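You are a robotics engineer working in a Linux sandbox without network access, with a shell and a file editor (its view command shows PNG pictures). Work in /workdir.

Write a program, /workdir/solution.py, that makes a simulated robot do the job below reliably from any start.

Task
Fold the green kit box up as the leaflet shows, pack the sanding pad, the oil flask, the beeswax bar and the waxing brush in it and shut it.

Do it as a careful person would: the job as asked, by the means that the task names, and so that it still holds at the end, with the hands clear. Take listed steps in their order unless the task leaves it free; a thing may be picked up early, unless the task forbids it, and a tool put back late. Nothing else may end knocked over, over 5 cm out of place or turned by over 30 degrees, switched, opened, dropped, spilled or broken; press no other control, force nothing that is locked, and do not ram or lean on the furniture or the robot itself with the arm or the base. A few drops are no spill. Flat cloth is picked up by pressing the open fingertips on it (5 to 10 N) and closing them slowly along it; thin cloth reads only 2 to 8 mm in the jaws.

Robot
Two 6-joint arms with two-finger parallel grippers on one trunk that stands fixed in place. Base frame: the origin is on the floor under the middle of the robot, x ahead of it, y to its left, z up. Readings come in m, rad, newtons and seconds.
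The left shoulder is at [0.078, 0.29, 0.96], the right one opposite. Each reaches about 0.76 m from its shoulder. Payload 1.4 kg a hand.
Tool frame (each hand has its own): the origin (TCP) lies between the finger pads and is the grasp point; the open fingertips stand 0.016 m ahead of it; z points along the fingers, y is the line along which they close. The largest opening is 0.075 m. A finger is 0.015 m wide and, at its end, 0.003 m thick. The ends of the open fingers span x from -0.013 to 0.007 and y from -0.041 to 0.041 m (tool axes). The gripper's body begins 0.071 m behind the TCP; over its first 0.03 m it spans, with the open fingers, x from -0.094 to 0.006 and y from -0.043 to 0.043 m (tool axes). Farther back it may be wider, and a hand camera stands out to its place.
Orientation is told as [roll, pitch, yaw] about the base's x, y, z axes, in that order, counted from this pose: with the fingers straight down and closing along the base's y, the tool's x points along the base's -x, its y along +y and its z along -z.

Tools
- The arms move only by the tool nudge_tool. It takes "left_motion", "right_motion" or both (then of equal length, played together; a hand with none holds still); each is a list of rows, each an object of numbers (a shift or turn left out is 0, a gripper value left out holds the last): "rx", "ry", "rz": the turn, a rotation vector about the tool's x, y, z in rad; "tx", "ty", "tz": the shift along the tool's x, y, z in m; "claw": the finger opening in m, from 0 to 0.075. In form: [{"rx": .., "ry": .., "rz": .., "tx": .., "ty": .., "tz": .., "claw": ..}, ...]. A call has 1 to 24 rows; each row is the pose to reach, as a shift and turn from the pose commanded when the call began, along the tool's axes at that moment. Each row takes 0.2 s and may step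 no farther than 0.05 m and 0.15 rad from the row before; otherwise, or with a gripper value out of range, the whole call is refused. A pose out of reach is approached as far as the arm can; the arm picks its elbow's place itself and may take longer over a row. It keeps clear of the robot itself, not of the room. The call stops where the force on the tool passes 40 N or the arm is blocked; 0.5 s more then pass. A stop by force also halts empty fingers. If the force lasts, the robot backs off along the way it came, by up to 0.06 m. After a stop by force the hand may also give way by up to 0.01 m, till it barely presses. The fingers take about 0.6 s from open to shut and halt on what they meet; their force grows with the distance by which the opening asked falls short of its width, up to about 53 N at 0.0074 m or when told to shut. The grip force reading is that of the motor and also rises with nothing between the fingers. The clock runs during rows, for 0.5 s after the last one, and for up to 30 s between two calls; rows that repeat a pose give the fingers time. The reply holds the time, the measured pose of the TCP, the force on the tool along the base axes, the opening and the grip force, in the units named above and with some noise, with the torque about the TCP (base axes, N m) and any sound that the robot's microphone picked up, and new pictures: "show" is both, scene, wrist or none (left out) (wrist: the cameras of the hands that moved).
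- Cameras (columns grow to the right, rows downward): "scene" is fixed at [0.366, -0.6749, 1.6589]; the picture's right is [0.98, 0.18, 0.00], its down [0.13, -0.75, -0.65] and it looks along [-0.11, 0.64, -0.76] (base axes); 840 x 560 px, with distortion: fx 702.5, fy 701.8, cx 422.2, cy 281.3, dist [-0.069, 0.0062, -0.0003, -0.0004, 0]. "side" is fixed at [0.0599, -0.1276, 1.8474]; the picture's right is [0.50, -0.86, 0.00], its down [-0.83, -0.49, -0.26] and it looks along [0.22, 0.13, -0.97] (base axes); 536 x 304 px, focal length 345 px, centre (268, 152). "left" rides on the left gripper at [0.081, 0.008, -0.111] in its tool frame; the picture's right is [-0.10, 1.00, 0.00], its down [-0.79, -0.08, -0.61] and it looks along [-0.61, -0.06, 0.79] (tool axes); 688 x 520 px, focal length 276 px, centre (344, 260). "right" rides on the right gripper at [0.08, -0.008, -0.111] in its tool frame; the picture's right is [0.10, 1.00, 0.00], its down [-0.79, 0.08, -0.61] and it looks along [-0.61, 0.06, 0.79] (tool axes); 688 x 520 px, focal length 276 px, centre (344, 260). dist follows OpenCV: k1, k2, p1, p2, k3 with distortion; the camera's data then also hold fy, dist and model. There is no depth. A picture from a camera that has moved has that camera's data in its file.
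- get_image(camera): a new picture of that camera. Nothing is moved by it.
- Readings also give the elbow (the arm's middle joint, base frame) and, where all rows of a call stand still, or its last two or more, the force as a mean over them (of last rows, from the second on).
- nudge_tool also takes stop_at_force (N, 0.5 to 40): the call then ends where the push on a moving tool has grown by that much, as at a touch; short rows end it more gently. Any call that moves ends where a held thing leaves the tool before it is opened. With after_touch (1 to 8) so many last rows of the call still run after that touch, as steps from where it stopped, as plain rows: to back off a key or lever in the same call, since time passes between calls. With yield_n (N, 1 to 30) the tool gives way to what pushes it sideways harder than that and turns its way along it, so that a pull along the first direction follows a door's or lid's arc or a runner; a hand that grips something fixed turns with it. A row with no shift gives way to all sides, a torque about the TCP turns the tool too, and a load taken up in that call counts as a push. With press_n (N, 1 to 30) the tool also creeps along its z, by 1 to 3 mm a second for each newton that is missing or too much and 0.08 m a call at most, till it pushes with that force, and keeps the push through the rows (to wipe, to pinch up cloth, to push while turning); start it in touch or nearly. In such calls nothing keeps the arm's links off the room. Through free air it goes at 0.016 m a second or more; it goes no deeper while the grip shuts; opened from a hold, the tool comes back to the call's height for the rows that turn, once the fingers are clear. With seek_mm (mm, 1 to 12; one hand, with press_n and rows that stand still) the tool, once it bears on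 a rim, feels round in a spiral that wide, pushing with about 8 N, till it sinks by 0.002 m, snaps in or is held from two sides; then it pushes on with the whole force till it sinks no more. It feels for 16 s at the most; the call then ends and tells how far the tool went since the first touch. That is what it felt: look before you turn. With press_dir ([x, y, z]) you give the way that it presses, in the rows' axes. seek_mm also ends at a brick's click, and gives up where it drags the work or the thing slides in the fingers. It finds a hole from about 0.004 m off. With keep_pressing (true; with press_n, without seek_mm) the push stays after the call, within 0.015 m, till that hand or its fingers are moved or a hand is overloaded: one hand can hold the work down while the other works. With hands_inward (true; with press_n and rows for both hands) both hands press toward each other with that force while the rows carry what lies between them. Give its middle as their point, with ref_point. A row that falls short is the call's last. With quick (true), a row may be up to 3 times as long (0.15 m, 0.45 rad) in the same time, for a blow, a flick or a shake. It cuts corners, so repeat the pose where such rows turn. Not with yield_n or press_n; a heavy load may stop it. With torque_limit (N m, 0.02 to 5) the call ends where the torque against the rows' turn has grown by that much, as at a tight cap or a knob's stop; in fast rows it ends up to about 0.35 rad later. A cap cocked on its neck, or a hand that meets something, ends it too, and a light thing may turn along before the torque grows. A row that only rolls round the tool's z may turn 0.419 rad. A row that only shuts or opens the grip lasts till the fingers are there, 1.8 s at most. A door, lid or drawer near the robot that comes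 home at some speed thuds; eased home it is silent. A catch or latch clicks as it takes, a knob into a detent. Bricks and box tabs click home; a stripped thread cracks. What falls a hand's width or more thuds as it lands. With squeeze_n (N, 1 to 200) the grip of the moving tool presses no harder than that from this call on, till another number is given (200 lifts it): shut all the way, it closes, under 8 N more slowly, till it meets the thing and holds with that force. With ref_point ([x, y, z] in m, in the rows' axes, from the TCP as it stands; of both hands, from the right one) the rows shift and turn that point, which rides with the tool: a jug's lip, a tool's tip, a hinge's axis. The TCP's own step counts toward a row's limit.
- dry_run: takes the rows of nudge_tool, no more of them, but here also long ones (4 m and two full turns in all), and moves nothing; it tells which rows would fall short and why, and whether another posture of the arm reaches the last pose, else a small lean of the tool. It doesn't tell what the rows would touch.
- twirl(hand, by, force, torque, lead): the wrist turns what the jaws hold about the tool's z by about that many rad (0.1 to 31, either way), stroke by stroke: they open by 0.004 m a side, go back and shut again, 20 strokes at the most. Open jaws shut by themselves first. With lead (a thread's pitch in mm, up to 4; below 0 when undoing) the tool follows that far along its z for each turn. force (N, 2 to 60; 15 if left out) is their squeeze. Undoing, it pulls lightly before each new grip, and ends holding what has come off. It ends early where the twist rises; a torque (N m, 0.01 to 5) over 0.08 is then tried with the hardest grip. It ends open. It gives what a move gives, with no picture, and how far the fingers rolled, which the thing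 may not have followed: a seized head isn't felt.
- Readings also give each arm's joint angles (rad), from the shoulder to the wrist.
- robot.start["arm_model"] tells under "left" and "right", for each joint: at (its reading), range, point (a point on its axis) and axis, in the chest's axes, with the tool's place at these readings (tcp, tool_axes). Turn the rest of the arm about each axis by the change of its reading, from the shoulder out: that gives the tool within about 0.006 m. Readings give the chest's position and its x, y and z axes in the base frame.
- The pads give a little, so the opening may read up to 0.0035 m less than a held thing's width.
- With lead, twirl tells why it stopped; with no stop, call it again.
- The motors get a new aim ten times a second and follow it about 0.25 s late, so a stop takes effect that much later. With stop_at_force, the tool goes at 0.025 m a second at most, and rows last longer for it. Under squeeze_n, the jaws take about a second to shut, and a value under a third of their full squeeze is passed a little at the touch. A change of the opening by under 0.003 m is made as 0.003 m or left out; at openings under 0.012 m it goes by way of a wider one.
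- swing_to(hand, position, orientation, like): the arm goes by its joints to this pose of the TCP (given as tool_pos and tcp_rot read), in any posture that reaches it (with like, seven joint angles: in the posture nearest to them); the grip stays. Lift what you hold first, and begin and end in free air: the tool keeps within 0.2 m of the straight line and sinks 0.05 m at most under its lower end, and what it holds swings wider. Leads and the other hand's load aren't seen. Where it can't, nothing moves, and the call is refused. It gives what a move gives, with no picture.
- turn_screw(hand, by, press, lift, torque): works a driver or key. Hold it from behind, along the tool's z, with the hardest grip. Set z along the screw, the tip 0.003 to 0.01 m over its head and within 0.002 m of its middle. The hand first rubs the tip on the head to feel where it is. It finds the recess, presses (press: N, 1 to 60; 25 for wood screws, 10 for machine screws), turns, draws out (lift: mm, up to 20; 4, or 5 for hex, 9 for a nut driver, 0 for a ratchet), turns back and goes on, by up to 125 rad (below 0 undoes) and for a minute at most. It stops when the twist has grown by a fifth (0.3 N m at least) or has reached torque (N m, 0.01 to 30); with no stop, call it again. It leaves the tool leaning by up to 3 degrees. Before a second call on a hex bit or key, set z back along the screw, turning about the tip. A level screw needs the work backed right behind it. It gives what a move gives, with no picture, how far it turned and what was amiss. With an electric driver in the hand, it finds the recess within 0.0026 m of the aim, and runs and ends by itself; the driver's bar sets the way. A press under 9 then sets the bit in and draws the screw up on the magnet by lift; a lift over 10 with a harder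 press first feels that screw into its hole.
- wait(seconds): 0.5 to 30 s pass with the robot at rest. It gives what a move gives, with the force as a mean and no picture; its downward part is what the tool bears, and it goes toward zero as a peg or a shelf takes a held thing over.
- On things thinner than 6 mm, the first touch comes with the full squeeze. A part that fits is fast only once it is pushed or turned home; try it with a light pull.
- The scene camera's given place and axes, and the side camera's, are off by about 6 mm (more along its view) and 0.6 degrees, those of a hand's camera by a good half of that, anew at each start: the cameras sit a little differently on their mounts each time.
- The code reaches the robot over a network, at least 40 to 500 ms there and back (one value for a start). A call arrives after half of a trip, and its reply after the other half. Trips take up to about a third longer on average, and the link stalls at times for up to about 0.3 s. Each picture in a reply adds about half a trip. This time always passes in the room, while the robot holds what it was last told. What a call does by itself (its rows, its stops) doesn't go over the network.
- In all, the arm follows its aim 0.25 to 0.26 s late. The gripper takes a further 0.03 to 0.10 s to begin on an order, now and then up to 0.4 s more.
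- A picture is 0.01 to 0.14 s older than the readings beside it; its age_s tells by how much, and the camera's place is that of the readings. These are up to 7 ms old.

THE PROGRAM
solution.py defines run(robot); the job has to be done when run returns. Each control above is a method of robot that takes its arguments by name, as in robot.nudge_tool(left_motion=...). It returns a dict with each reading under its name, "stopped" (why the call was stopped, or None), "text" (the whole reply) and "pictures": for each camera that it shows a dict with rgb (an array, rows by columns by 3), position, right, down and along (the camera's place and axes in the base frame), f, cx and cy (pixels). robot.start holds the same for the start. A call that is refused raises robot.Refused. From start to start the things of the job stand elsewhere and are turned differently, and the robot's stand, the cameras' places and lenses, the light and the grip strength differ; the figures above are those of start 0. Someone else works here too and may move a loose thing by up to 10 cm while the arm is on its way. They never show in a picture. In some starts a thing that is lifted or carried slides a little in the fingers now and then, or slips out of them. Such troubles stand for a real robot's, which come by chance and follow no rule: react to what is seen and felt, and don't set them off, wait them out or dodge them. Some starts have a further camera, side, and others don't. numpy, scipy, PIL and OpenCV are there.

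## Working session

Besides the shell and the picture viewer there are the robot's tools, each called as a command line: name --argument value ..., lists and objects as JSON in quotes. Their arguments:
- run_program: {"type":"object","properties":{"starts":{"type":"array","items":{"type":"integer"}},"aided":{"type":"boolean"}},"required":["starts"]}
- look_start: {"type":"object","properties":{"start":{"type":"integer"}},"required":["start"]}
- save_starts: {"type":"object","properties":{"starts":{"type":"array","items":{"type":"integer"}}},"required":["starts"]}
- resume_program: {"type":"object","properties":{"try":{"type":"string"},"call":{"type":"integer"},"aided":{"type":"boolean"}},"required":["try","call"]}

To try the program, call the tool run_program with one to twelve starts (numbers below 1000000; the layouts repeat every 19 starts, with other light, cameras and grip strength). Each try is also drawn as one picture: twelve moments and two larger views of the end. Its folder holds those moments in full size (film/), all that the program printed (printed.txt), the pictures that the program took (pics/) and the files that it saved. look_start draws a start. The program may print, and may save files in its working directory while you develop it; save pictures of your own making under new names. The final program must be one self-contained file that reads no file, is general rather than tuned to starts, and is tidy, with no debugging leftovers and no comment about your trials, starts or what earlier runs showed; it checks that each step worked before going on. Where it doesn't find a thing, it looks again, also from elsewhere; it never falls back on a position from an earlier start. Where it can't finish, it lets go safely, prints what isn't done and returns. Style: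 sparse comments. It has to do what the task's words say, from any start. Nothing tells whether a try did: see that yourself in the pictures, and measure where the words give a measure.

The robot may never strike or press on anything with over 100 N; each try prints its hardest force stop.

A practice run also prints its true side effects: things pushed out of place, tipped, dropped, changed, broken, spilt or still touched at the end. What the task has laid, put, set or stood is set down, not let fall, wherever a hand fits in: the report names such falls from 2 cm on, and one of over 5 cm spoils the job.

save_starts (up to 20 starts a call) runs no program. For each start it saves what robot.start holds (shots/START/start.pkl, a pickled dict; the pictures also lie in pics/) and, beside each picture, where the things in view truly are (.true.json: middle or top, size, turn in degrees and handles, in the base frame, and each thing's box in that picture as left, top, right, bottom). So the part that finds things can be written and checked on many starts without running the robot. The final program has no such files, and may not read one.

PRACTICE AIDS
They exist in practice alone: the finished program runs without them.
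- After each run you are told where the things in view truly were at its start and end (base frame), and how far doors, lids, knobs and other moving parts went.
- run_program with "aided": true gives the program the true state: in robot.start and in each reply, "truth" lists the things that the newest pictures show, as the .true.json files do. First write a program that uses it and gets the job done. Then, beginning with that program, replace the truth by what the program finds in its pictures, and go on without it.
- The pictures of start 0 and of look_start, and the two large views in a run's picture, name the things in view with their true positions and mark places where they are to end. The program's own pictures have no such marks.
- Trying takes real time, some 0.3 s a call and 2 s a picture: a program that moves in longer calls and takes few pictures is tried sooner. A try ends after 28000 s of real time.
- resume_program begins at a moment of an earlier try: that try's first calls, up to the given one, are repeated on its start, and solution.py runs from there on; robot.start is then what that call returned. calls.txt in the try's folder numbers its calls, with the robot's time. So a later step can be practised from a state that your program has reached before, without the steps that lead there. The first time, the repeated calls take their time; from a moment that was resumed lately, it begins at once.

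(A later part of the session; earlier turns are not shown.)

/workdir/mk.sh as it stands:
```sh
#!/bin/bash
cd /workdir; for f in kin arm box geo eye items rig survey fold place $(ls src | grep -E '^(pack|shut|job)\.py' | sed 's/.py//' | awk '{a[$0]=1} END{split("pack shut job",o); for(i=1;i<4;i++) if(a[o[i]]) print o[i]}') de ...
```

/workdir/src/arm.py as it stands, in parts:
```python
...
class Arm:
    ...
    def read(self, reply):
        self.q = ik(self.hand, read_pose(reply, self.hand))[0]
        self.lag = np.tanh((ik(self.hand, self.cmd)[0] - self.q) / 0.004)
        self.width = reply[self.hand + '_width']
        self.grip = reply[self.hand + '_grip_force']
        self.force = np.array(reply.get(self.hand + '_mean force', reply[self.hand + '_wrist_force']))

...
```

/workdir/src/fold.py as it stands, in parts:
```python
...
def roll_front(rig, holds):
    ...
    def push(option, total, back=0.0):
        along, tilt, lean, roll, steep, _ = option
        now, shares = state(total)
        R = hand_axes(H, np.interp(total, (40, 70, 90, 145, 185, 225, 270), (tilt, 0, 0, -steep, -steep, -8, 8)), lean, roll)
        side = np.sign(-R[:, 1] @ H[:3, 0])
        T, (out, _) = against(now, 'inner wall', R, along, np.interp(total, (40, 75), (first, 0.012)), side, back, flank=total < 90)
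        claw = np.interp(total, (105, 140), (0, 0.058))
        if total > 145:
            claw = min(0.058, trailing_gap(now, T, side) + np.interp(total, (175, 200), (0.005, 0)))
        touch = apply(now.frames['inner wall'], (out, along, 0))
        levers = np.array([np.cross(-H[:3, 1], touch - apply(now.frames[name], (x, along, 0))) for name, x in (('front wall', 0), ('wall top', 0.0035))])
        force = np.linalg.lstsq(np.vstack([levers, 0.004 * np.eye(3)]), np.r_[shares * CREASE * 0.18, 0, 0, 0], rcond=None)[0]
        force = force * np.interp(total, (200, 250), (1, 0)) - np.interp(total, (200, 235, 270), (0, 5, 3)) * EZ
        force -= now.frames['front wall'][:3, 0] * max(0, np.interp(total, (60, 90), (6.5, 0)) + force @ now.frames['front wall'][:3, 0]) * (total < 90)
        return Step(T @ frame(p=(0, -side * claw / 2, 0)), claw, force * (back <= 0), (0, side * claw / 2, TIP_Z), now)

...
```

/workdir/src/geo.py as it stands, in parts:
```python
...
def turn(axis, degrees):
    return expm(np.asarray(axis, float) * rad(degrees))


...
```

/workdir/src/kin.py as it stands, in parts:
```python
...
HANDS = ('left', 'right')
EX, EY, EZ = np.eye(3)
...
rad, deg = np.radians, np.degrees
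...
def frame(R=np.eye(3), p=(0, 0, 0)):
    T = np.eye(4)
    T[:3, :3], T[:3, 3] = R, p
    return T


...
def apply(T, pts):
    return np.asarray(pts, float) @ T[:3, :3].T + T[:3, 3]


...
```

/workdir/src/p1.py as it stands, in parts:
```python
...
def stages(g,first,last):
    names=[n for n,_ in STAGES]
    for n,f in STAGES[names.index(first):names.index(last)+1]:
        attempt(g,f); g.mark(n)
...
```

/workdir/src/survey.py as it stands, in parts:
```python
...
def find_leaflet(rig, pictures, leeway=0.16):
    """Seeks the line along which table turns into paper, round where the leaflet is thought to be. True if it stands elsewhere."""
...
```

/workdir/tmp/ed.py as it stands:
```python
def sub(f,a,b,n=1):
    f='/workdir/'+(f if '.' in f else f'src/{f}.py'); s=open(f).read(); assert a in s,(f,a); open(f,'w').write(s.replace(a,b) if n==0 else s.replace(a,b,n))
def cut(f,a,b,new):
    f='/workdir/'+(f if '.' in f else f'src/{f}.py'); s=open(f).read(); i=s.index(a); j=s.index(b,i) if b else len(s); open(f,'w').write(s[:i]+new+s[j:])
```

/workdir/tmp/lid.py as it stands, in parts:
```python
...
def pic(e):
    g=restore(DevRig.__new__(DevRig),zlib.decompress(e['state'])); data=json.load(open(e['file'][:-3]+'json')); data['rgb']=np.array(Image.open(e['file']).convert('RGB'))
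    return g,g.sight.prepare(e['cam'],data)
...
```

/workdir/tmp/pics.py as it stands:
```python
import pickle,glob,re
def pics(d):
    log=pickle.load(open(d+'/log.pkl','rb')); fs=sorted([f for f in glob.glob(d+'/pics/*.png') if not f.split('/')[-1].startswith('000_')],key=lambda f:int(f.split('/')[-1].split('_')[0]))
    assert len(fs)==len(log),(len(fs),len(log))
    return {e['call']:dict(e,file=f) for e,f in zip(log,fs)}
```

```bash
cd /workdir && export OMP_NUM_THREADS=1 OPENBLAS_NUM_THREADS=1; cat > tmp/lw4.py <<'E'
exec(open('/workdir/tmp/lid.py').read().split('def test')[0])
for run in sys.argv[1:]:
    P=pics('/workdir/runs/'+run); cs=sorted(P)
    lo=int(glob.glob(f'/workdir/runs/{run}/ck_folded_*')[0].split('_')[-1][:-4]); hi=[int(f.split('_')[-1][:-4]) for f in glob.glob(f'/workdir/runs/{run}/ck_packed_*')]; hi=hi[0] if hi else lo+85
    sets=[[c] for c in cs if lo<=c<=hi]+[[c,c+1] for c in cs if 200<c<=hi and P[c]['cam'] in HANDS and P.get(c+1,{}).get('cam')=='scene'][::3]
    for s in sets:
        g=pic(P[s[0]])[0]
        if find_leaflet(g,[pic(P[c])[1] for c in s]):
            tr=g.things.get("leaflet",dict(yaw=0,centre=[0,0,0])); tb=apply(frame(turn(EZ,tr['yaw']+90),tr['centre']),(-0.0965,0,0)); L=g.leaflet
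            print(run[-7:],s,(L[:2,3]*1000).round(),round(deg(np.arctan2(L[1,1],L[0,1]))-90),'true',(tb[:2]*1000).round(),tr['yaw']+90)
    print(run,len(sets))
E
python3 tmp/lw4.py 052_start78 052_start76 052_start83 052_start94 > tmp/o2.txt & python3 tmp/lw4.py 052_start86 052_start88 052_start90 051_start59; wait; cat tmp/o2.txt; grep -n -A75 "MARK frontears" runs/052_start93/log.txt | cut -c1-190 | head -90
```

```text
start86 [617] [ 581. -149.] 18 true [642. -19.] 1.0
start86 [680] [593. -80.] 20 true [592. -88.] 19.0
start86 [683] [597. -81.] 18 true [592. -88.] 19.0
start86 [699] [593. -80.] 20 true [592. -88.] 19.0
start86 [702] [591. -83.] 21 true [592. -88.] 19.0
start86 [713] [ 606. -111.] 21 true [592. -88.] 19.0
start86 [721] [569. -14.] 21 true [592. -88.] 19.0
start86 [724] [589. -83.] 18 true [592. -88.] 19.0
052_start86 36
052_start88 38
052_start90 31
051_start59 38
start78 [759] [495. -54.] 16 true [502. -57.] 18.0
start78 [762] [494. -50.] 16 true [505. -55.] 18.0
start78 [769] [491. -49.] 18 true [502. -50.] 18.0
052_start78 31
052_start76 27
052_start83 40
052_start94 28
214:MARK frontears 284 t 490.2 iw=17 ls=80 lfe=84 lbe=-10 rs=84 rfe=82 rbe=-8 | 0.424 0.065 0
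215-  288 look left 0.81 [ 0.6  1.3 -0.3] pose [-8.  -3.6] -0.0 wt:4/-0 iw:12/17
216-   289 l  err [11.5  0.7 -8.8] load [-0.7 -0.9  1.4] w 0/-1 g 35 iw=17 ls=80 lfe=84 lbe=-10 rs=84 rfe=82 rbe=-8 | 0.424 0.065 0
217-   holder left tip err [-9.7 -0.4 -3.8] load [ -0.1   0.9 -16.1] F [-2.4  1.9 21.7]
218-r fold the front wall (((-0.04), -15, 0, 180, 28, 19), ('base', (0, -0.03), 130, 38, 270)) cost 3.1 reach 0.2 {'box': -2, 'items': -5}
219-  292 look right 0.95 [ 1.4 -0.4 -0.1] pose [-7.7 -3.7] -0.0 wt:4/-0 iw:12/17
220-   293 r  err [ 1.2 -0.8 -0.5] load [-0.1 -0.  -0.3] w 0/-1 g 39 iw=17 ls=80 lfe=84 lbe=-10 rs=84 rfe=82 rbe=-8 | 0.425 0.065 0
221-   294 r  err [-2.2 -0.9  1.2] load [ 0.1 -0.  -0.3] w 0/-1 g 39 iw=17 ls=80 lfe=84 lbe=-10 rs=84 rfe=82 rbe=-8 | 0.425 0.065 0
222-   295 r  err [-1.7  0.7  0.1] load [0.4 0.4 0.6] w 0/-1 g 39 iw=17 ls=80 lfe=84 lbe=-10 rs=84 rfe=82 rbe=-8 | 0.425 0.065 0
223-   296 r  err [ 4.4  0.3 -0.6] load [-0.1  0.8  1.4] w 0/-1 g 38 iw=17 ls=80 lfe=84 lbe=-10 rs=84 rfe=82 rbe=-8 | 0.425 0.065 0
224-   297 r  err [3.9 2.9 1. ] load [-0.4 -6.5 -0.7] w 0/0 g 38 iw=19 ls=80 lfe=84 lbe=-10 rs=84 rfe=82 rbe=-8 | 0.425 0.065 0
225-   298 r fw:3 wt:7 iw:15 err [4.  0.5 0.3] load [-1.2 -6.7 -0.8] w 0/0 g 38 wt=4 iw=27 ls=80 lfe=84 lbe=-10 rs=84 rfe=82 rbe=-8 | 0.425 0.065 0
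226-   299 r fw:5 wt:10 iw:18 err [ 3.7 -3.7 -0.7] load [-1.7 -5.4  1.3] w 0/0 g 38 wt=7 iw=34 ls=80 lfe=84 lbe=-10 rs=84 rfe=82 rbe=-8 | 0.425 0.065 0
227-   300 r fw:8 wt:13 iw:21 err [ 3.4 -4.8 -0.2] load [-2.3 -4.8  0.2] w 0/0 g 39 fw=4 wt=10 iw=38 ls=80 lfe=84 lbe=-10 rs=84 rfe=82 rbe=-8 | 0.425 0.065 0
228-   301 r fw:10 wt:17 iw:25 err [ 3.2 -6.6  1.7] load [-2.8 -3.9 -1.1] w 0/0 g 38 fw=8 wt=12 iw=42 ls=80 lfe=84 lbe=-10 rs=84 rfe=82 rbe=-8 | 0.426 0.065 0
229-   302 r fw:9 wt:20 iw:31 err [ 2.9 -4.   1.5] load [-2.9 -3.3 -1.7] w 0/0 g 38 fw=10 wt=12 iw=44 ls=80 lfe=84 lbe=-10 rs=84 rfe=82 rbe=-8 | 0.426 0.065 0
230-   303 r fw:9 wt:24 iw:36 err [ 3.1  5.1 -2.3] load [-3.2 -2.9 -1.3] w 0/0 g 38 fw=10 wt=12 iw=44 ls=80 lfe=84 lbe=-10 rs=84 rfe=82 rbe=-8 | 0.426 0.065 0
231-   304 r fw:9 wt:24 iw:36 err [ 2.9  3.8 -2. ] load [-3.5 -3.4 -1.4] w 0/0 g 39 fw=10 wt=12 iw=44 ls=80 lfe=84 lbe=-10 rs=84 rfe=82 rbe=-8 | 0.426 0.065 0
232-   305 r fw:9 wt:24 iw:36 err [ 2.1  1.3 -0. ] load [-3.9 -3.9 -1.5] w 0/0 g 38 fw=10 wt=12 iw=46 ls=80 lfe=84 lbe=-10 rs=84 rfe=82 rbe=-8 | 0.426 0.065 0
233-   306 r fw:10 wt:27 iw:41 err [2.  1.1 0.7] load [-3.7 -3.5 -1.1] w 0/0 g 38 fw=12 wt=13 iw=52 ls=80 lfe=84 lbe=-10 rs=84 rfe=82 rbe=-8 | 0.426 0.065 0
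234-   307 r fw:20 wt:27 iw:40 err [ 0.3  2.2 -1.5] load [-3.5 -3.1 -0.3] w 0/0 g 39 fw=16 wt=13 iw=58 ls=80 lfe=84 lbe=-10 rs=84 rfe=82 rbe=-8 | 0.426 0.065 0
235-   308 r fw:29 wt:26 iw:40 err [-2.2  0.1  0.9] load [-3.7 -3.2 -1.6] w 0/0 g 39 fw=23 wt=13 iw=62 ls=80 lfe=84 lbe=-10 rs=84 rfe=82 rbe=-8 | 0.426 0.065 0
236-   309 r fw:38 wt:26 iw:40 err [-8.2 -3.  -3.6] load [-2.  -2.6  0.7] w 0/0 g 39 fw=27 wt=13 iw=73 ls=80 lfe=84 lbe=-10 rs=84 rfe=82 rbe=-8 | 0.426 0.065 0
237-   310 r fw:46 wt:26 iw:40 err [-7.2  4.1 -5. ] load [-0.8 -2.6  0.8] w 12/12 g 0 fw=32 wt=12 iw=72 ls=80 lfe=84 lbe=-10 rs=84 rfe=82 rbe=-8 | 0.426 0.065 0
238-   311 r fw:46 wt:26 iw:40 err [-3.7 -2.4  2.2] load [-0.7 -1.9 -1.6] w 12/12 g 0 fw=10 iw=36 ls=80 lfe=84 lbe=-10 rs=84 rfe=82 rbe=-8 | 0.426 0.065 0
239-   312 r fw:55 wt:26 iw:40 err [-2.8 -7.2  0.3] load [-0.2 -0.  -0.6] w 27/27 g 0 fw=10 iw=36 ls=80 lfe=84 lbe=-10 rs=84 rfe=82 rbe=-8 | 0.426 0.065 0
240-   313 r fw:64 wt:26 iw:40 err [ 0.3  4.7 -4.6] load [-0.1 -0.2 -0.5] w 41/41 g 0 fw=10 iw=36 ls=80 lfe=84 lbe=-10 rs=84 rfe=82 rbe=-8 | 0.426 0.065 0
241-   314 r fw:73 wt:26 iw:40 err [ 0.8  5.3 -4.8] load [0.  0.1 0.3] w 56/56 g 0 fw=10 iw=36 ls=80 lfe=84 lbe=-10 rs=84 rfe=82 rbe=-8 | 0.426 0.065 0
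242-   315 r fw:81 wt:26 iw:40 err [ 1.3  4.4 -1.7] load [-0.   1.1  0.9] w 48/48 g 0 fw=10 iw=36 ls=80 lfe=84 lbe=-10 rs=84 rfe=82 rbe=-8 | 0.426 0.065 0
243-   316 r fw:81 wt:26 iw:40 err [-2.4 -0.  -1.1] load [0.1 1.1 0.6] w 48/48 g 0 fw=10 iw=36 ls=80 lfe=84 lbe=-10 rs=84 rfe=82 rbe=-8 | 0.426 0.065 0
244-   317 r fw:86 wt:27 iw:43 err [-0.8  3.2 -0.2] load [0.  0.6 0.3] w 51/51 g 0 fw=10 iw=36 ls=79 lfe=84 lbe=-10 rs=84 rfe=82 rbe=-8 | 0.426 0.065 0
245-   318 r fw:86 wt:28 iw:51 err [ 0.1  4.5 -5.1] load [0.  0.5 0. ] w 54/53 g 0 fw=10 iw=36 ls=79 lfe=84 lbe=-10 rs=84 rfe=82 rbe=-8 | 0.426 0.065 0
246-   319 r fw:87 wt:29 iw:58 err [ 4.   5.  -5.1] load [-0.2  0.7  0.8] w 54/54 g 0 fw=10 iw=36 ls=79 lfe=84 lbe=-10 rs=84 rfe=82 rbe=-8 | 0.426 0.065 0
247-   320 r fw:87 wt:30 iw:66 err [ 3.2  4.9 -6.6] load [-0.3  0.9  1. ] w 54/53 g 0 fw=10 iw=36 ls=79 lfe=84 lbe=-10 rs=84 rfe=82 rbe=-8 | 0.426 0.065 0
248-   321 r fw:87 wt:32 iw:73 err [ 0.6  4.4 -5.1] load [-0.1  0.7  0.1] w 50/50 g 0 fw=10 iw=36 ls=79 lfe=84 lbe=-10 rs=84 rfe=82 rbe=-8 | 0.426 0.065 0
249-   322 r fw:87 wt:35 iw:78 err [ 0.9  1.6 -2.5] load [-0.1  0.9  0.3] w 45/45 g 0 fw=10 iw=36 ls=79 lfe=84 lbe=-10 rs=84 rfe=82 rbe=-8 | 0.426 0.065 0
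250-   323 r fw:88 wt:38 iw:83 err [ 2.3  2.9 -4.1] load [-0.4  0.3 -0.2] w 42/42 g 0 fw=10 iw=36 ls=79 lfe=84 lbe=-10 rs=84 rfe=82 rbe=-8 | 0.426 0.065 0
251-   324 r fw:88 wt:41 iw:89 err [ 1.   1.6 -3.6] load [-0.2  0.3 -0.2] w 38/38 g 0 fw=10 iw=36 ls=79 lfe=85 lbe=-10 rs=84 rfe=82 rbe=-8 | 0.426 0.065 0
252-   325 r fw:88 wt:44 iw:94 err [ 1.3  1.3 -4.6] load [-0.3  0.1  0. ] w 34/34 g 0 fw=10 iw=36 ls=79 lfe=86 lbe=-10 rs=84 rfe=82 rbe=-8 | 0.426 0.065 0
253-   326 r fw:88 wt:52 iw:94 err [ 2.4  1.2 -4.9] load [-0.3  0.1  0.2] w 30/30 g 0 fw=10 iw=36 ls=79 lfe=86 lbe=-10 rs=84 rfe=82 rbe=-8 | 0.426 0.065 0
254-   327 r fw:89 wt:62 iw:93 err [-0.7 -3.4  1.1] load [-0.2  0.3  0.3] w 26/26 g 0 fw=10 iw=36 ls=79 lfe=90 lbe=-10 rs=84 rfe=82 rbe=-8 | 0.426 0.065 0
255-   328 r fw:89 wt:71 iw:92 err [-2.1 -6.   5.6] load [-0.2  0.2  0.2] w 23/23 g 0 fw=10 iw=36 ls=79 lfe=91 lbe=-10 rs=84 rfe=82 rbe=-8 | 0.426 0.065 0
256-   329 r fw:89 wt:71 iw:92 err [ 1.1 -1.5  1.4] load [-0.6  0.1  0.1] w 23/23 g 0 fw=10 iw=36 ls=79 lfe=87 lbe=-10 rs=84 rfe=82 rbe=-8 | 0.426 0.065 0
257-   330 r fw:90 wt:81 iw:91 err [-1.6 -3.1  2.7] load [-0.5  0.1 -0.3] w 19/19 g 0 fw=10 iw=36 ls=79 lfe=88 lbe=-10 rs=84 rfe=82 rbe=-8 | 0.426 0.065 0
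258-   331 r fw:90 wt:81 iw:91 err [ 0.7  0.5 -0.1] load [-0.5  0.2 -0.1] w 19/19 g 0 fw=10 iw=36 ls=79 lfe=85 lbe=-10 rs=84 rfe=82 rbe=-8 | 0.426 0.065 0
259-   332 r fw:90 wt:90 iw:90 err [-1.4 -0.3  1.6] load [-0.3  0.3 -0.2] w 16/16 g 0 fw=10 iw=36 ls=79 lfe=86 lbe=-10 rs=84 rfe=82 rbe=-8 | 0.426 0.065 0
260-   333 r fw:90 wt:90 iw:90 err [-1.9 -7.7  9.6] load [-0.6  0.9 -1.2] w 3/16 g 50 fw=10 iw=36 ls=79 lfe=97 lbe=-10 rs=84 rfe=82 rbe=-8 | 0.426 0.065 0 tilt 1
261-MARK rolled 333 t 566.5 fw=10 iw=36 ls=79 lfe=97 lbe=-10 rs=84 rfe=82 rbe=-8 | 0.426 0.065 0 tilt 1
262-SETBACK the front wall has not come between the jaws
263-  SWING right None
264-  SWING left None
265-=> 345 fw=10 iw=36 ls=77 lfe=84 lbe=-10 rs=84 rfe=82 rbe=-8 | 0.426 0.065 0 || m 6 v1 pose [-9.2 -2.8] 0.1 wt:9/-0 iw:28/36 
266-  347 look left 0.85 [ 1.3 -0.1 -0.2] pose [-7.7 -3.6] 0.0 wt:9/-0 iw:29/36
267-   348 l  err [-0.6  0.9  0.3] load [-0.2 -0.4  0. ] w 0/-1 g 35 fw=10 iw=36 ls=77 lfe=84 lbe=-10 rs=84 rfe=82 rbe=-8 | 0.426 0.065 0
268-   holder left tip err [-2.8  2.6 -3.7] load [ -0.4   0.6 -15.5] F [-2.3  1.8 19.8]
269-r fold the front wall (((-0.055), -15, 0, 180, 28, 19), ('base', (0, -0.03), 130, 38, 270)) cost 1.9 reach 0.3 {'box': -3}
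270-  351 look right 0.98 [-0.1 -0.7 -0.2] pose [-7.6 -4.2] -0.1 wt:9/-0 iw:29/36
271-   352 r  err [ 0.5  0.5 -1. ] load [ 0.3  0.  -0.3] w 0/-1 g 38 fw=10 iw=36 ls=77 lfe=84 lbe=-10 rs=84 rfe=82 rbe=-8 | 0.426 0.065 0
272-   353 r  err [ 1.1  1.3 -0.2] load [-0.2 -0.2 -0.7] w 0/-1 g 38 fw=10 iw=36 ls=77 lfe=84 lbe=-10 rs=84 rfe=82 rbe=-8 | 0.426 0.065 0
273-   354 r  err [ 1.4  0.  -0.5] load [-0.4  0.1  0.3] w 0/-1 g 38 fw=10 iw=36 ls=77 lfe=84 lbe=-10 rs=84 rfe=82 rbe=-8 | 0.426 0.065 0
274-   355 r  err [-0.6 -0.6 -0.2] load [-0.1  0.4  1.4] w 0/-1 g 38 fw=10 iw=36 ls=77 lfe=84 lbe=-10 rs=84 rfe=82 rbe=-8 | 0.426 0.065 0
275-   356 r  err [ -2.1 -19.1   9.1] load [-1.  -2.8 -1.6] w 0/0 g 38 fw=5 wt=6 iw=61 ls=77 lfe=84 lbe=-10 rs=84 rfe=82 rbe=-8 | 0.426 0.065 0
276-   357 r wt:14 iw:32 err [-2.4 -9.1  1.4] load [-0.4 -1.6 -1.3] w 0/0 g 39 fw=6 wt=5 iw=57 ls=77 lfe=84 lbe=-10 rs=84 rfe=82 rbe=-8 | 0.426 0.065 0
277-   358 r wt:20 iw:36 err [-2.2  0.8 -1. ] load [-0.1 -1.4 -0.8] w 0/0 g 38 fw=9 wt=5 iw=52 ls=77 lfe=84 lbe=-10 rs=84 rfe=82 rbe=-8 | 0.426 0.065 0
278-   359 r wt:25 iw:40 err [-1.9  7.4 -2.5] load [ 0.5 -1.5  0. ] w 0/0 g 38 fw=11 wt=5 iw=52 ls=77 lfe=84 lbe=-10 rs=84 rfe=82 rbe=-8 | 0.426 0.065 0
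279-   360 r wt:25 iw:40 err [-1.9  4.4 -1.3] load [ 0.5 -2.2 -0.5] w 0/0 g 38 fw=11 wt=5 iw=54 ls=77 lfe=84 lbe=-10 rs=84 rfe=82 rbe=-8 | 0.426 0.065 0
280-   361 r wt:25 iw:40 err [-1.9  0.2 -0.4] load [ 0.7 -2.2 -0.4] w 0/0 g 38 fw=10 wt=6 iw=59 ls=77 lfe=84 lbe=-10 rs=84 rfe=82 rbe=-8 | 0.426 0.065 0
281-   362 r fw:15 wt:27 iw:40 err [-1.2  0.1 -0.3] load [ 0.9 -2.1 -0.1] w 0/0 g 38 fw=17 wt=7 iw=60 ls=77 lfe=84 lbe=-10 rs=84 rfe=82 rbe=-8 | 0.426 0.065 0
282-   363 r fw:25 wt:26 iw:40 err [-0.9 -0.1  0.3] load [ 1.  -1.4  0.2] w 0/0 g 39 fw=26 wt=7 iw=60 ls=77 lfe=84 lbe=-10 rs=84 rfe=82 rbe=-8 | 0.426 0.065 0
283-   364 r fw:34 wt:26 iw:40 err [ 4.   3.4 -6.8] load [ 0.8 -1.7  2.2] w 0/0 g 39 fw=28 wt=9 iw=66 ls=77 lfe=84 lbe=-10 rs=84 rfe=82 rbe=-8 | 0.426 0.065 0
284-   365 r fw:34 wt:26 iw:40 err [ 4.2  0.5 -1. ] load [-0.1 -1.9  0.7] w 0/0 g 39 fw=30 wt=8 iw=65 ls=77 lfe=84 lbe=-10 rs=84 rfe=82 rbe=-8 | 0.426 0.065 0
285-   366 r fw:43 wt:26 iw:40 err [ 4.2  7.8 -4.8] load [-0.3 -2.6  0.3] w 6/7 g 0 fw=33 wt=9 iw=66 ls=77 lfe=84 lbe=-10 rs=84 rfe=82 rbe=-8 | 0.426 0.065 0
286-   367 r fw:43 wt:26 iw:40 err [ 3.8  5.1 -2.4] load [-0.6 -2.8  0.3] w 6/7 g 0 fw=35 wt=9 iw=65 ls=77 lfe=84 lbe=-10 rs=84 rfe=82 rbe=-8 | 0.426 0.065 0
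287-   368 r fw:43 wt:26 iw:40 err [ 3.8  1.1 -0.9] load [-0.9 -2.6  0.8] w 6/7 g 0 fw=38 wt=9 iw=66 ls=77 lfe=84 lbe=-10 rs=84 rfe=82 rbe=-8 | 0.426 0.065 0
288-   369 r fw:52 wt:26 iw:40 err [1.5 1.2 1.1] load [-0.7 -2.3 -0.6] w 22/21 g 0 fw=46 wt=9 iw=66 ls=77 lfe=84 lbe=-10 rs=84 rfe=82 rbe=-8 | 0.426 0.065 0
289-   370 r fw:61 wt:26 iw:40 err [ 1.5  4.8 -1.7] load [-0.8 -2.4 -0.7] w 37/36 g 0 fw=51 wt=10 iw=69 ls=77 lfe=84 lbe=-10 rs=84 rfe=82 rbe=-8 | 0.426 0.065 0
```

```bash
cd /workdir && export OMP_NUM_THREADS=1 OPENBLAS_NUM_THREADS=1; cat > tmp/ro.py <<'E'
import re,glob,sys,numpy as np
def tip(fw,wt,iw,less=0):
    a=np.radians(np.cumsum([fw,wt,iw])); L=np.array([53,7,52-less]); return np.array([L@np.cos(a),L@np.sin(a)]),a[2]
for d in sorted(glob.glob('/workdir/runs/'+sys.argv[1]+'_*')):
    try: txt=open(d+'/log.txt').read()
    except Exception: continue
    for part in txt.split('fold the front wall (')[1:]:
        part=part.split('MARK rolled')[0]; out=[]
        for l in part.split('\n'):
            m=re.match(r'\s+\d+ \w (fw:\d+.*?) err \[(.*?)\] load \[(.*?)\].* g \d+ (.*)\|',l)
            if not m: continue
            w={k:float(v) for k,v in re.findall(r'(\w+):(-?\d+)',m[1])}; t={k:float(v) for k,v in re.findall(r'(\w+)=(-?\d+)',m[4])}
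            if not all(k in w for k in ('fw','wt','iw')): continue
            e=np.array(m[2].split(),float); tot=w['fw']+w['wt']+w['iw']
            if not 85<tot<190: continue
            p,_=tip(w['fw'],w['wt'],w['iw'],float(sys.argv[2]) if len(sys.argv)>2 else 12); p=p+e[1:]; q,a=tip(*(t.get(k,0) for k in ('fw','wt','iw')))
            out.append(f"{(q-p)@[np.cos(a),np.sin(a)]:.0f}({t.get('fw',0)-w['fw']:.0f})")
        print(d[-11:],int(d.split('start')[1])%19,' '.join(out[:13]))
E
python3 tmp/ro.py '05[12]'; sed -n 289,300p runs/052_start93/log.txt | cut -c1-170; grep -n -E "SETBACK|=>|TROUBLE" runs/052_start93/log.txt | tail -9 | cut -c1-170
```

```text
051_start57 0 10(-1) 12(2) 12(-1) 12(-1) 13(1) 13(2) 14(1) 14(4) 14(4) 13(3) 13(2)
051_start58 1 11(-1) 10(-1) 11(-2) 11(-2) 11(-1) 11(1) 11(1) 13(-1) 13(3) 13(4) 11(3) 12(3)
051_start59 2 10(-4) 11(-3) 11(-3) 12(-4) 12(-2) 12(0) 12(-4) 13(-2) 12(-1) 13(0) 12(0) 12(-1)
051_start62 5 11(1) 11(0) 11(0) 12(1) 13(-1) 14(1) 13(3) 14(3) 15(4) 14(4) 14(3)
051_start63 6 12(-1) 11(-2) 12(-5) 12(-2) 13(0) 13(0) 13(0) 14(0) 15(1) 16(4) 15(3) 15(4)
051_start64 7 12(1) 13(2) 13(1) 14(0) 14(2) 15(3) 15(3) 15(4) 17(6) 17(5) 18(5) 16(4) 16(4)
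051_start66 9 12(-1) 11(0) 12(1) 14(1) 14(1) 14(3) 16(6) 18(5) 18(5) 18(5) 17(4) 17(4)
051_start66 9 14(-1) 12(-6) 10(-6)
051_start66 9 6(4) 7(4) 10(4) 16(5)
051_start66 9 5(-16) 5(-11) 6(-8) 4(-7) 3(-6) 8(4) 8(4)
051_start66 9 5(-9) 6(-1) 7(4) 9(5) 7(-1)
051_start67 10 11(-4) 11(-3) 11(-5) 11(-2) 11(-4) 12(-4) 13(-2) 12(-2) 13(-2) 13(0) 13(0) 14(1) 14(1)
051_start67 10 5(-10) 5(-9) 7(0) 8(2) 7(1) 10(4)
051_start71 14 10(-3) 11(-1) 10(-2) 11(-1) 11(-3) 12(0) 13(1) 12(1) 13(2) 14(3) 15(4) 14(3) 14(3)
051_start73 16 11(-2) 12(-2) 12(-1) 12(-1) 13(0) 12(-1) 14(0) 14(2) 15(4) 15(3) 13(2)
051_start74 17 12(0) 13(-5) 15(-4) 14(-1) 15(2) 14(-1) 15(2) 16(2) 16(4) 17(5) 16(4) 17(4)
051_start74 17 68(62) 70(53) 78(44) 78(44) 81(44) 81(36) 86(36) 78(27) 78(18) 78(9) 76(9) 72(4) 64(4)
051_start75 18 12(-2) 12(-2) 13(-1) 13(1) 13(-1) 13(2) 15(1) 15(2) 16(4) 15(3) 16(2)
052_start76 0 12(-1) 12(-2) 12(-3) 13(-2) 13(0) 13(1) 14(-1) 14(-2) 14(0) 15(2) 13(0) 14(0)
052_start77 1 12(1) 10(-1) 13(0) 12(1) 13(3) 13(4) 13(3) 15(1) 15(4) 15(4) 14(3) 14(3)
052_start78 2 7(-4) 8(-3) 7(-4) 8(-4) 9(-4) 9(-4) 7(-5) 9(-4) 8(-4) 9(-1) 7(-3) 8(-3)
052_start79 3 10(-5) 10(-4) 10(-6) 12(-4) 11(-2) 11(-2) 12(-4) 11(-2) 12(-1) 12(-2) 12(-2)
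052_start81 5 10(-1) 10(-1) 12(0) 12(0) 12(1) 13(-1) 14(2) 15(2) 15(4) 14(4) 14(4) 14(2)
052_start83 7 10(-4) 9(-4) 10(-5) 10(-5) 10(-4) 9(-4) 10(-4) 10(-3) 11(0) 10(-2) 11(-2)
052_start86 10 9(-4) 10(-3) 10(-3) 10(-4) 11(-2) 11(-2) 12(0) 12(1) 13(1) 13(3) 14(4) 14(3) 14(3)
052_start88 12 11(-2) 11(-1) 11(-1) 12(0) 12(0) 13(2) 13(0) 13(4) 14(4) 13(2) 13(2)
052_start90 14 10(-3) 10(-1) 11(-2) 10(-2) 12(-1) 12(0) 10(0) 13(1) 12(2) 12(2) 12(2) 12(1)
052_start92 16 10(-2) 10(-3) 11(2) 12(0) 13(0) 13(2) 15(3) 15(4) 16(5) 15(4) 15(4)
052_start93 17 8(-4) 4(-6) 2(-11) 3(-14) 25(-36) 37(-45) 41(-54) 51(-63) 60(-71) 62(-71) 69(-76) 77(-76) 83(-77)
052_start93 17 11(1) 12(-6) 7(-4) 8(-10) 7(-8) 7(-5) 4(-6) 5(-10) 5(-8) -5(-32) -6(-37) -11(-35) -14(-33)
052_start93 17 
052_start93 17 
052_start93 17 51(37) 43(37) 37(26) 35(21) 28(21) 26(11) 22(11) 23(6) 20(6) 19(6) 19(8) 18(10) 19(11)
052_start94 18 7(-4) 8(-4) 10(-5) 9(-3) 9(-2) 9(-2) 9(-3) 8(-5) 9(-2) 10(-2) 9(-2) 10(-2)
   370 r fw:61 wt:26 iw:40 err [ 1.5  4.8 -1.7] load [-0.8 -2.4 -0.7] w 37/36 g 0 fw=51 wt=10 iw=69 ls=77 lfe=84 lbe=-10 rs=84 rfe=82 rbe=-8 | 0.426 0.065 0
   371 r fw:61 wt:26 iw:40 err [ 0.1  2.9 -0.7] load [-0.7 -2.6 -0.8] w 37/36 g 0 fw=53 wt=10 iw=68 ls=77 lfe=84 lbe=-10 rs=84 rfe=83 rbe=-8 | 0.426 0.065 0
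   372 r fw:70 wt:26 iw:40 err [-3.   3.5  0.1] load [-0.7 -3.1 -1.7] w 52/51 g 0 fw=38 wt=6 iw=58 ls=77 lfe=84 lbe=-10 rs=83 rfe=82 rbe=-8 | 0.426 0.065 0
   373 r fw:79 wt:26 iw:40 err [-3.1  9.1 -2.1] load [-0.5 -4.4 -1.4] w 58/58 g 0 fw=42 wt=8 iw=62 ls=77 lfe=84 lbe=-10 rs=83 rfe=82 rbe=-8 | 0.426 0.065 0
   374 r fw:79 wt:26 iw:40 err [-2.8  5.7 -0.9] load [-0.3 -5.5 -2.1] w 58/58 g 1 fw=44 wt=9 iw=66 ls=77 lfe=84 lbe=-10 rs=83 rfe=82 rbe=-8 | 0.426 0.065 0
   375 r fw:79 wt:26 iw:40 err [-2.1  3.2 -0.4] load [-0.1 -5.9 -1.8] w 58/58 g 1 fw=46 wt=10 iw=69 ls=77 lfe=84 lbe=-10 rs=83 rfe=82 rbe=-8 | 0.426 0.065 0
   376 r fw:86 wt:27 iw:41 err [ -1.6 -10.2  11. ] load [-0.4 -4.  -4.3] w 50/50 g 0 fw=76 wt=10 iw=73 ls=77 lfe=86 lbe=-10 rs=82 rfe=87 rbe=-8 | 0.426 0.065 0
   377 r fw:86 wt:28 iw:49 err [-1.7 -9.6 14.5] load [-0.9 -3.6 -7.4] w 52/52 g 0 fw=76 wt=12 iw=82 ls=77 lfe=86 lbe=-10 rs=82 rfe=87 rbe=-8 | 0.426 0.065 0
   378 r fw:86 wt:28 iw:49 err [-1.8 -9.8 13.6] load [-1.  -3.  -9.7] w 52/52 g 0 fw=76 wt=12 iw=83 ls=77 lfe=87 lbe=-10 rs=82 rfe=87 rbe=-8 | 0.426 0.065 0
   379 r fw:86 wt:28 iw:49 err [-2. -9. 13.] load [ -0.9  -2.7 -12.2] w 52/52 g 0 fw=76 wt=12 iw=83 ls=77 lfe=86 lbe=-10 rs=82 rfe=87 rbe=-8 | 0.426 0.065 0
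   380 r fw:87 wt:28 iw:57 err [-0.7 -8.7 18.8] load [ -1.5  -3.2 -15.9] w 54/54 g 0 fw=75 wt=12 iw=84 ls=77 lfe=86 lbe=-10 rs=82 rfe=87 rbe=-8 | 0.426 0.065 0
   381 r fw:87 wt:29 iw:64 err [-2.7 -5.8 23.7] load [ -2.   -4.3 -18.6] w 54/53 g 0 fw=75 wt=12 iw=85 ls=77 lfe=86 lbe=-10 rs=82 rfe=87 rbe=-8 | 0.426 0.065 0
308:SETBACK the right hand did not go where it was told
311:=> 405 fw=41 iw=46 ls=81 lfe=84 lbe=-10 rs=82 rfe=82 rbe=-8 | 0.427 0.086 -4 || m 0 v3 pose [ -8.6 -25.2] 3.9 fw:10/41 wt:8/-0 iw:27/46 BADEST
322:SETBACK the box is not where it was
327:=> 451 fw=36 iw=51 ls=64 lfe=83 lbe=-8 rs=82 rfe=81 rbe=-8 | 0.448 0.146 -43 || m 0 v3 pose [-10.3 -28.8] 10.4 fw:10/36 wt:8/1 iw:27/51 ls:83/64 BADEST
340:SETBACK the right hand did not go where it was told
343:=> 487 fw=66 wt=2 iw=58 ls=65 lfe=83 lbe=-8 rs=80 rfe=84 rbe=-8 | 0.443 0.151 -45 || m 2 v3 pose [-6.5 -4.4] 0.1 fw:0/66 wt:45/2 iw:63/58 rs:84/80 BADEST
378:SETBACK the right hand did not go where it was told
381:=> 541 fw=56 iw=51 ls=75 lfe=84 lbe=-8 rs=75 rfe=82 rbe=-8 | 0.443 0.151 -45 || m 7 v3 pose [-6.7 -4.9] -0.0 fw:50/56 wt:44/1 iw:14/51 
382:TROUBLE could not fold the front wall
```

```bash
cd /workdir && export OMP_NUM_THREADS=1 OPENBLAS_NUM_THREADS=1; python3 - <<'E'
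import sys; sys.path.insert(0,'tmp')
from ed import *
sub('fold',"np.interp(total, (40, 75), (first, 0.012))","np.interp(total, (40, 80, 145, 185), (first, 0.018, 0.018, 0.012))")
E
cat > src/p3.py <<'E'
def play(g):
    stages(g,'tray','tray')
E
cat res.sh; ./res.sh 052_start93 frontears p1 p3
```

```text
#!/bin/bash
# res.sh RUN MARK files... : build with a saved state
f=$(ls /workdir/runs/$1*/ck_$2_*.txt); echo $f; shift 2
cd /workdir; ./mk.sh "$@"; echo "STATE = '$(cat $f)'" >> solution.py
/workdir/runs/052_start93/ck_frontears_284.txt
```

resume_program --try "052_start93" --call 284 --aided true

```text
start 93: the program ran to its end; ended at 599 s after 69 calls; force stops 0; side effects: care box is still touched; picture: runs/053_start93/film.png
truly, at the start (base frame, m): green kit box middle [0.462, 0.049, 0.741], turned -7.0 degrees; sanding pad middle [0.49, -0.223, 0.749], turned 42.0 degrees; green kit box inside top [0.462, 0.051, 0.743], turned -7.0 degrees; oil flask middle [0.62, -0.249, 0.749], turned 171.0 degrees; beeswax bar middle [0.394, -0.246, 0.749], turned -167.0 degrees; waxing brush middle [0.358, -0.162, 0.749], turned 48.0 degrees; green kit box left side middle [0.345, 0.063, 0.741], turned to -0.0 degrees (shut 90.0, open 0.0); green kit box left front ear middle [0.333, -0.036, 0.741], turned to -0.0 degrees (shut 90.0, open 0.0); green kit box inner wall middle [0.443, -0.11, 0.741], turned to -0.0 degrees (shut 90.0, open 0.0); green kit box left back ear middle [0.357, 0.163, 0.741], turned to 0.0 degrees (shut 90.0, open 0.0); green kit box wall top middle [0.446, -0.081, 0.741], turned to -0.0 degrees (shut 90.0, open 0.0); green kit box front wall middle [0.45, -0.051, 0.741], turned to -0.0 degrees (shut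 90.0, open 0.0); green kit box back wall middle [0.474, 0.149, 0.741], turned to -0.0 degrees (shut 90.0, open 0.0); green kit box left lid wing middle [0.38, 0.26, 0.741], turned to 0.0 degrees (shut 90.0, open 0.0); green kit box right front ear middle [0.567, -0.064, 0.741], turned to -0.0 degrees (shut 90.0, open 0.0); green kit box lid middle [0.486, 0.244, 0.741], turned to 0.0 degrees (shut 90.0, open 0.0)
truly, at the end (base frame, m): green kit box middle [0.425, 0.065, 0.741], turned 0.0 degrees; sanding pad middle [0.49, -0.223, 0.749], turned 42.0 degrees; green kit box inside top [0.425, 0.067, 0.743], turned 0.0 degrees; oil flask middle [0.62, -0.249, 0.749], turned 171.0 degrees; beeswax bar middle [0.394, -0.246, 0.749], turned -167.0 degrees; waxing brush middle [0.358, -0.162, 0.749], turned 48.0 degrees; green kit box left front ear middle [0.363, -0.006, 0.768], turned to 89.6 degrees (shut 90.0, open 0.0); green kit box wall top middle [0.425, -0.006, 0.795], turned to 87.0 degrees (shut 90.0, open 0.0); green kit box back wall middle [0.425, 0.166, 0.741], turned to 0.1 degrees (shut 90.0, open 0.0); green kit box inner wall middle [0.425, -0.002, 0.769], turned to 92.2 degrees (shut 90.0, open 0.0); green kit box front wall middle [0.425, -0.009, 0.768], turned to 89.5 degrees (shut 90.0, open 0.0); green kit box left side middle [0.333, 0.065, 0.768], turned to 89.2 degrees (shut 90.0, open 0.0); green kit box right side middle [0.517, 0.065, 0.768], turned to 89.2 degrees (shut 90.0, open 0.0); green kit box left back ear middle [0.328, 0.164, 0.768], turned to -9.7 degrees (shut 90.0, open 0.0); green kit box right back ear middle [0.521, 0.165, 0.768], turned to -8.0 degrees (shut 90.0, open 0.0); green kit box right front ear middle [0.488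, -0.006, 0.768], turned to 89.6 degrees (shut 90.0, open 0.0)
truly, parts that move: green kit box left side turns from 90 (shut) to 0 (open) degrees: -0 at the start, -0 to 146.4 on the way, 89.2 at the end; green kit box left front ear turns from 90 (shut) to 0 (open) degrees: -0 at the start, -26.4 to 161.3 on the way, 89.6 at the end; green kit box inner wall turns from 90 (shut) to 0 (open) degrees: -0 at the start, -0.2 to 126.5 on the way, 92.2 at the end; green kit box left back ear turns from 90 (shut) to 0 (open) degrees: 0 at the start, -26.4 to 0.1 on the way, -9.7 at the end; green kit box wall top turns from 90 (shut) to 0 (open) degrees: -0 at the start, -0.1 to 87 on the way, 87 at the end; green kit box front wall turns from 90 (shut) to 0 (open) degrees: -0 at the start, -0.1 to 91.3 on the way, 89.5 at the end; green kit box back wall turns from 90 (shut) to 0 (open) degrees: -0 at the start, -2.7 to 0.9 on the way, 0.1 at the end; green kit box left lid wing turns from 90 (shut) to 0 (open) degrees: 0 at the start, 0 to 0.2 on the way, 0.2 at the end
```

```bash
cd /workdir; python3 tmp/ro.py 053 18; grep -E "SETBACK|SOUND|MARK|=>" runs/053_start93/log.txt | cut -c1-150; sed -n 22,48p runs/053_start93/log.txt | cut -c1-125
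```

```text
053_start93 17 11(-8) 12(-7) 11(-11) 13(-12) 9(-6) 10(-8) 10(-12) 10(-11) 9(-9) 10(-9) 11(-5) 12(-3) 12(-4)
MARK rolled 339 t 580.7 fw=91 wt=57 iw=122 ls=88 lfe=90 lbe=-10 rs=88 rfe=90 rbe=-8 | 0.425 0.065 0
  SOUND ['heard: click, click']
MARK tray 353 t 599.0 fw=90 wt=87 iw=92 ls=89 lfe=90 lbe=-10 rs=89 rfe=90 rbe=-8 | 0.425 0.065 0
   309 r fw:46 wt:26 iw:40 err [-0.1  6.1 -6. ] load [ 1.  -2.5  1.3] w 12/12 g 0 fw=34 wt=11 iw=70 ls=80 lfe=84 lbe=-10 rs=8
   310 r fw:46 wt:26 iw:40 err [0.9 0.4 1.6] load [ 0.2 -3.1 -0.4] w 12/12 g 0 fw=40 wt=10 iw=66 ls=80 lfe=84 lbe=-10 rs=84 r
   311 r fw:55 wt:26 iw:40 err [ 0.8  1.4 -0.2] load [ 0.5 -2.2 -1.1] w 26/27 g 0 fw=47 wt=10 iw=68 ls=80 lfe=84 lbe=-10 rs=8
   312 r fw:64 wt:26 iw:40 err [ 0.7  5.2 -2.9] load [ 0.4 -2.3 -1.9] w 41/41 g 0 fw=52 wt=11 iw=72 ls=79 lfe=84 lbe=-10 rs=8
   313 r fw:64 wt:26 iw:40 err [ 1.1  3.8 -2.8] load [ 0.7 -2.2 -1.5] w 41/41 g 0 fw=53 wt=11 iw=72 ls=79 lfe=84 lbe=-10 rs=8
   314 r fw:73 wt:26 iw:40 err [ 0.2  2.2 -0.1] load [ 0.6 -1.9 -2.2] w 55/56 g 0 fw=64 wt=10 iw=69 ls=79 lfe=84 lbe=-10 rs=8
   315 r fw:81 wt:26 iw:40 err [ 1.3  2.2 -2.2] load [ 0.7 -0.7 -0.9] w 42/43 g 0 fw=72 wt=10 iw=71 ls=79 lfe=85 lbe=-10 rs=8
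   316 r fw:86 wt:27 iw:43 err [ 1.  -0.3 -0.4] load [ 0.1 -0.6 -1.4] w 46/46 g 2 fw=81 wt=9 iw=69 ls=79 lfe=87 lbe=-10 rs=82
   317 r fw:86 wt:28 iw:51 err [ 1.1 -0.9  0.2] load [ 0.2  0.4 -1.5] w 50/50 g 0 fw=83 wt=10 iw=73 ls=79 lfe=88 lbe=-10 rs=8
   318 r fw:87 wt:29 iw:58 err [ 1.1  0.3 -0.2] load [ 0.2  0.8 -1.9] w 53/52 g 0 fw=83 wt=10 iw=79 ls=79 lfe=88 lbe=-10 rs=8
   319 r fw:87 wt:30 iw:66 err [ 1.1  1.8 -1.4] load [ 0.4  1.1 -2.4] w 53/53 g 0 fw=84 wt=10 iw=88 ls=79 lfe=88 lbe=-10 rs=8
   320 r fw:87 wt:32 iw:73 err [ 0.7 -0.4  2.1] load [-0.4  0.3 -4.1] w 50/50 g 1 fw=87 wt=10 iw=88 ls=80 lfe=93 lbe=-10 rs=8
   321 r fw:87 wt:35 iw:78 err [ 0.7 -1.3  4.2] load [-0.4  0.5 -4.8] w 46/45 g 5 fw=91 wt=8 iw=92 ls=81 lfe=97 lbe=-10 rs=82
   322 r fw:88 wt:38 iw:83 err [ 0.5 -1.8  7.2] load [-0.9 -0.5 -7.9] w 43/42 g 8 fw=91 wt=6 iw=97 ls=82 lfe=98 lbe=-10 rs=82
   323 r fw:88 wt:38 iw:83 err [ 0.4 -1.8  6.7] load [-1.4 -1.  -9.3] w 43/42 g 6 fw=91 wt=6 iw=98 ls=82 lfe=97 lbe=-10 rs=82
   324 r fw:88 wt:38 iw:83 err [ 0.3 -1.6  5.2] load [ -1.6  -1.3 -10.3] w 42/42 g 5 fw=91 wt=7 iw=99 ls=82 lfe=97 lbe=-10 rs
  STOPPED stopped in row 1 (right hand): the held thing left the tool; the commanded pose is now the measured one
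  STOP call 325 right rows 1 q [ 35.9  48.   82.1  40.8 -12.2  39.3] last [36.4 51.3 82.9 39.9 -8.  39.1]
  STOPPED stopped in row 1 (right hand): the held thing left the tool; the commanded pose is now the measured one
  STOP call 326 left rows 4 q [-14.1  38.  127.9 -18.   23.1 -60.5] last [-14.9  43.3 129.8  -9.6  13.9 -57.3]
   328 r fw:88 wt:41 iw:89 err [ 1.6  1.  -5.2] load [ 0.2  1.5 -6.6] w 37/38 g 1 fw=90 wt=12 iw=119 ls=84 lfe=90 lbe=-10 rs=
   329 r fw:88 wt:44 iw:94 err [ 1.6 -0.  -1.8] load [-0.2  1.7 -6.6] w 35/34 g 3 fw=90 wt=14 iw=120 ls=84 lfe=90 lbe=-10 rs=
   330 r fw:88 wt:52 iw:94 err [ 1.9 -1.1  1.1] load [-0.4  1.4 -6.2] w 32/30 g 9 fw=90 wt=16 iw=122 ls=85 lfe=90 lbe=-10 rs=
   331 r fw:89 wt:62 iw:93 err [ 0.5 -0.4  4.5] load [-0.8  0.6 -6.2] w 27/26 g 4 fw=90 wt=23 iw=123 ls=86 lfe=90 lbe=-10 rs=
  STOPPED stopped in row 1 (right hand): the held thing left the tool; the commanded pose is now the measured one
  STOP call 332 right rows 1 q [38.7 53.5 71.9 51.4 -3.2 41.6] last [38.8 56.1 73.4 50.  -0.7 41.4]
   334 r fw:89 wt:62 iw:93 err [ 0.5 -0.6 -1.9] load [ 0.3  0.6 -4.8] w 26/26 g 3 fw=90 wt=25 iw=126 ls=86 lfe=90 lbe=-10 rs=
```

```bash
cd /workdir && ./mk.sh p1 && tail -3 solution.py && mkdir -p old/ctx19b && cp src/*.py old/ctx19b/
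```

```text
    for n,f in STAGES[names.index(first):names.index(last)+1]:
        attempt(g,f); g.mark(n)
def play(g): stages(g,'cal','shut')
```

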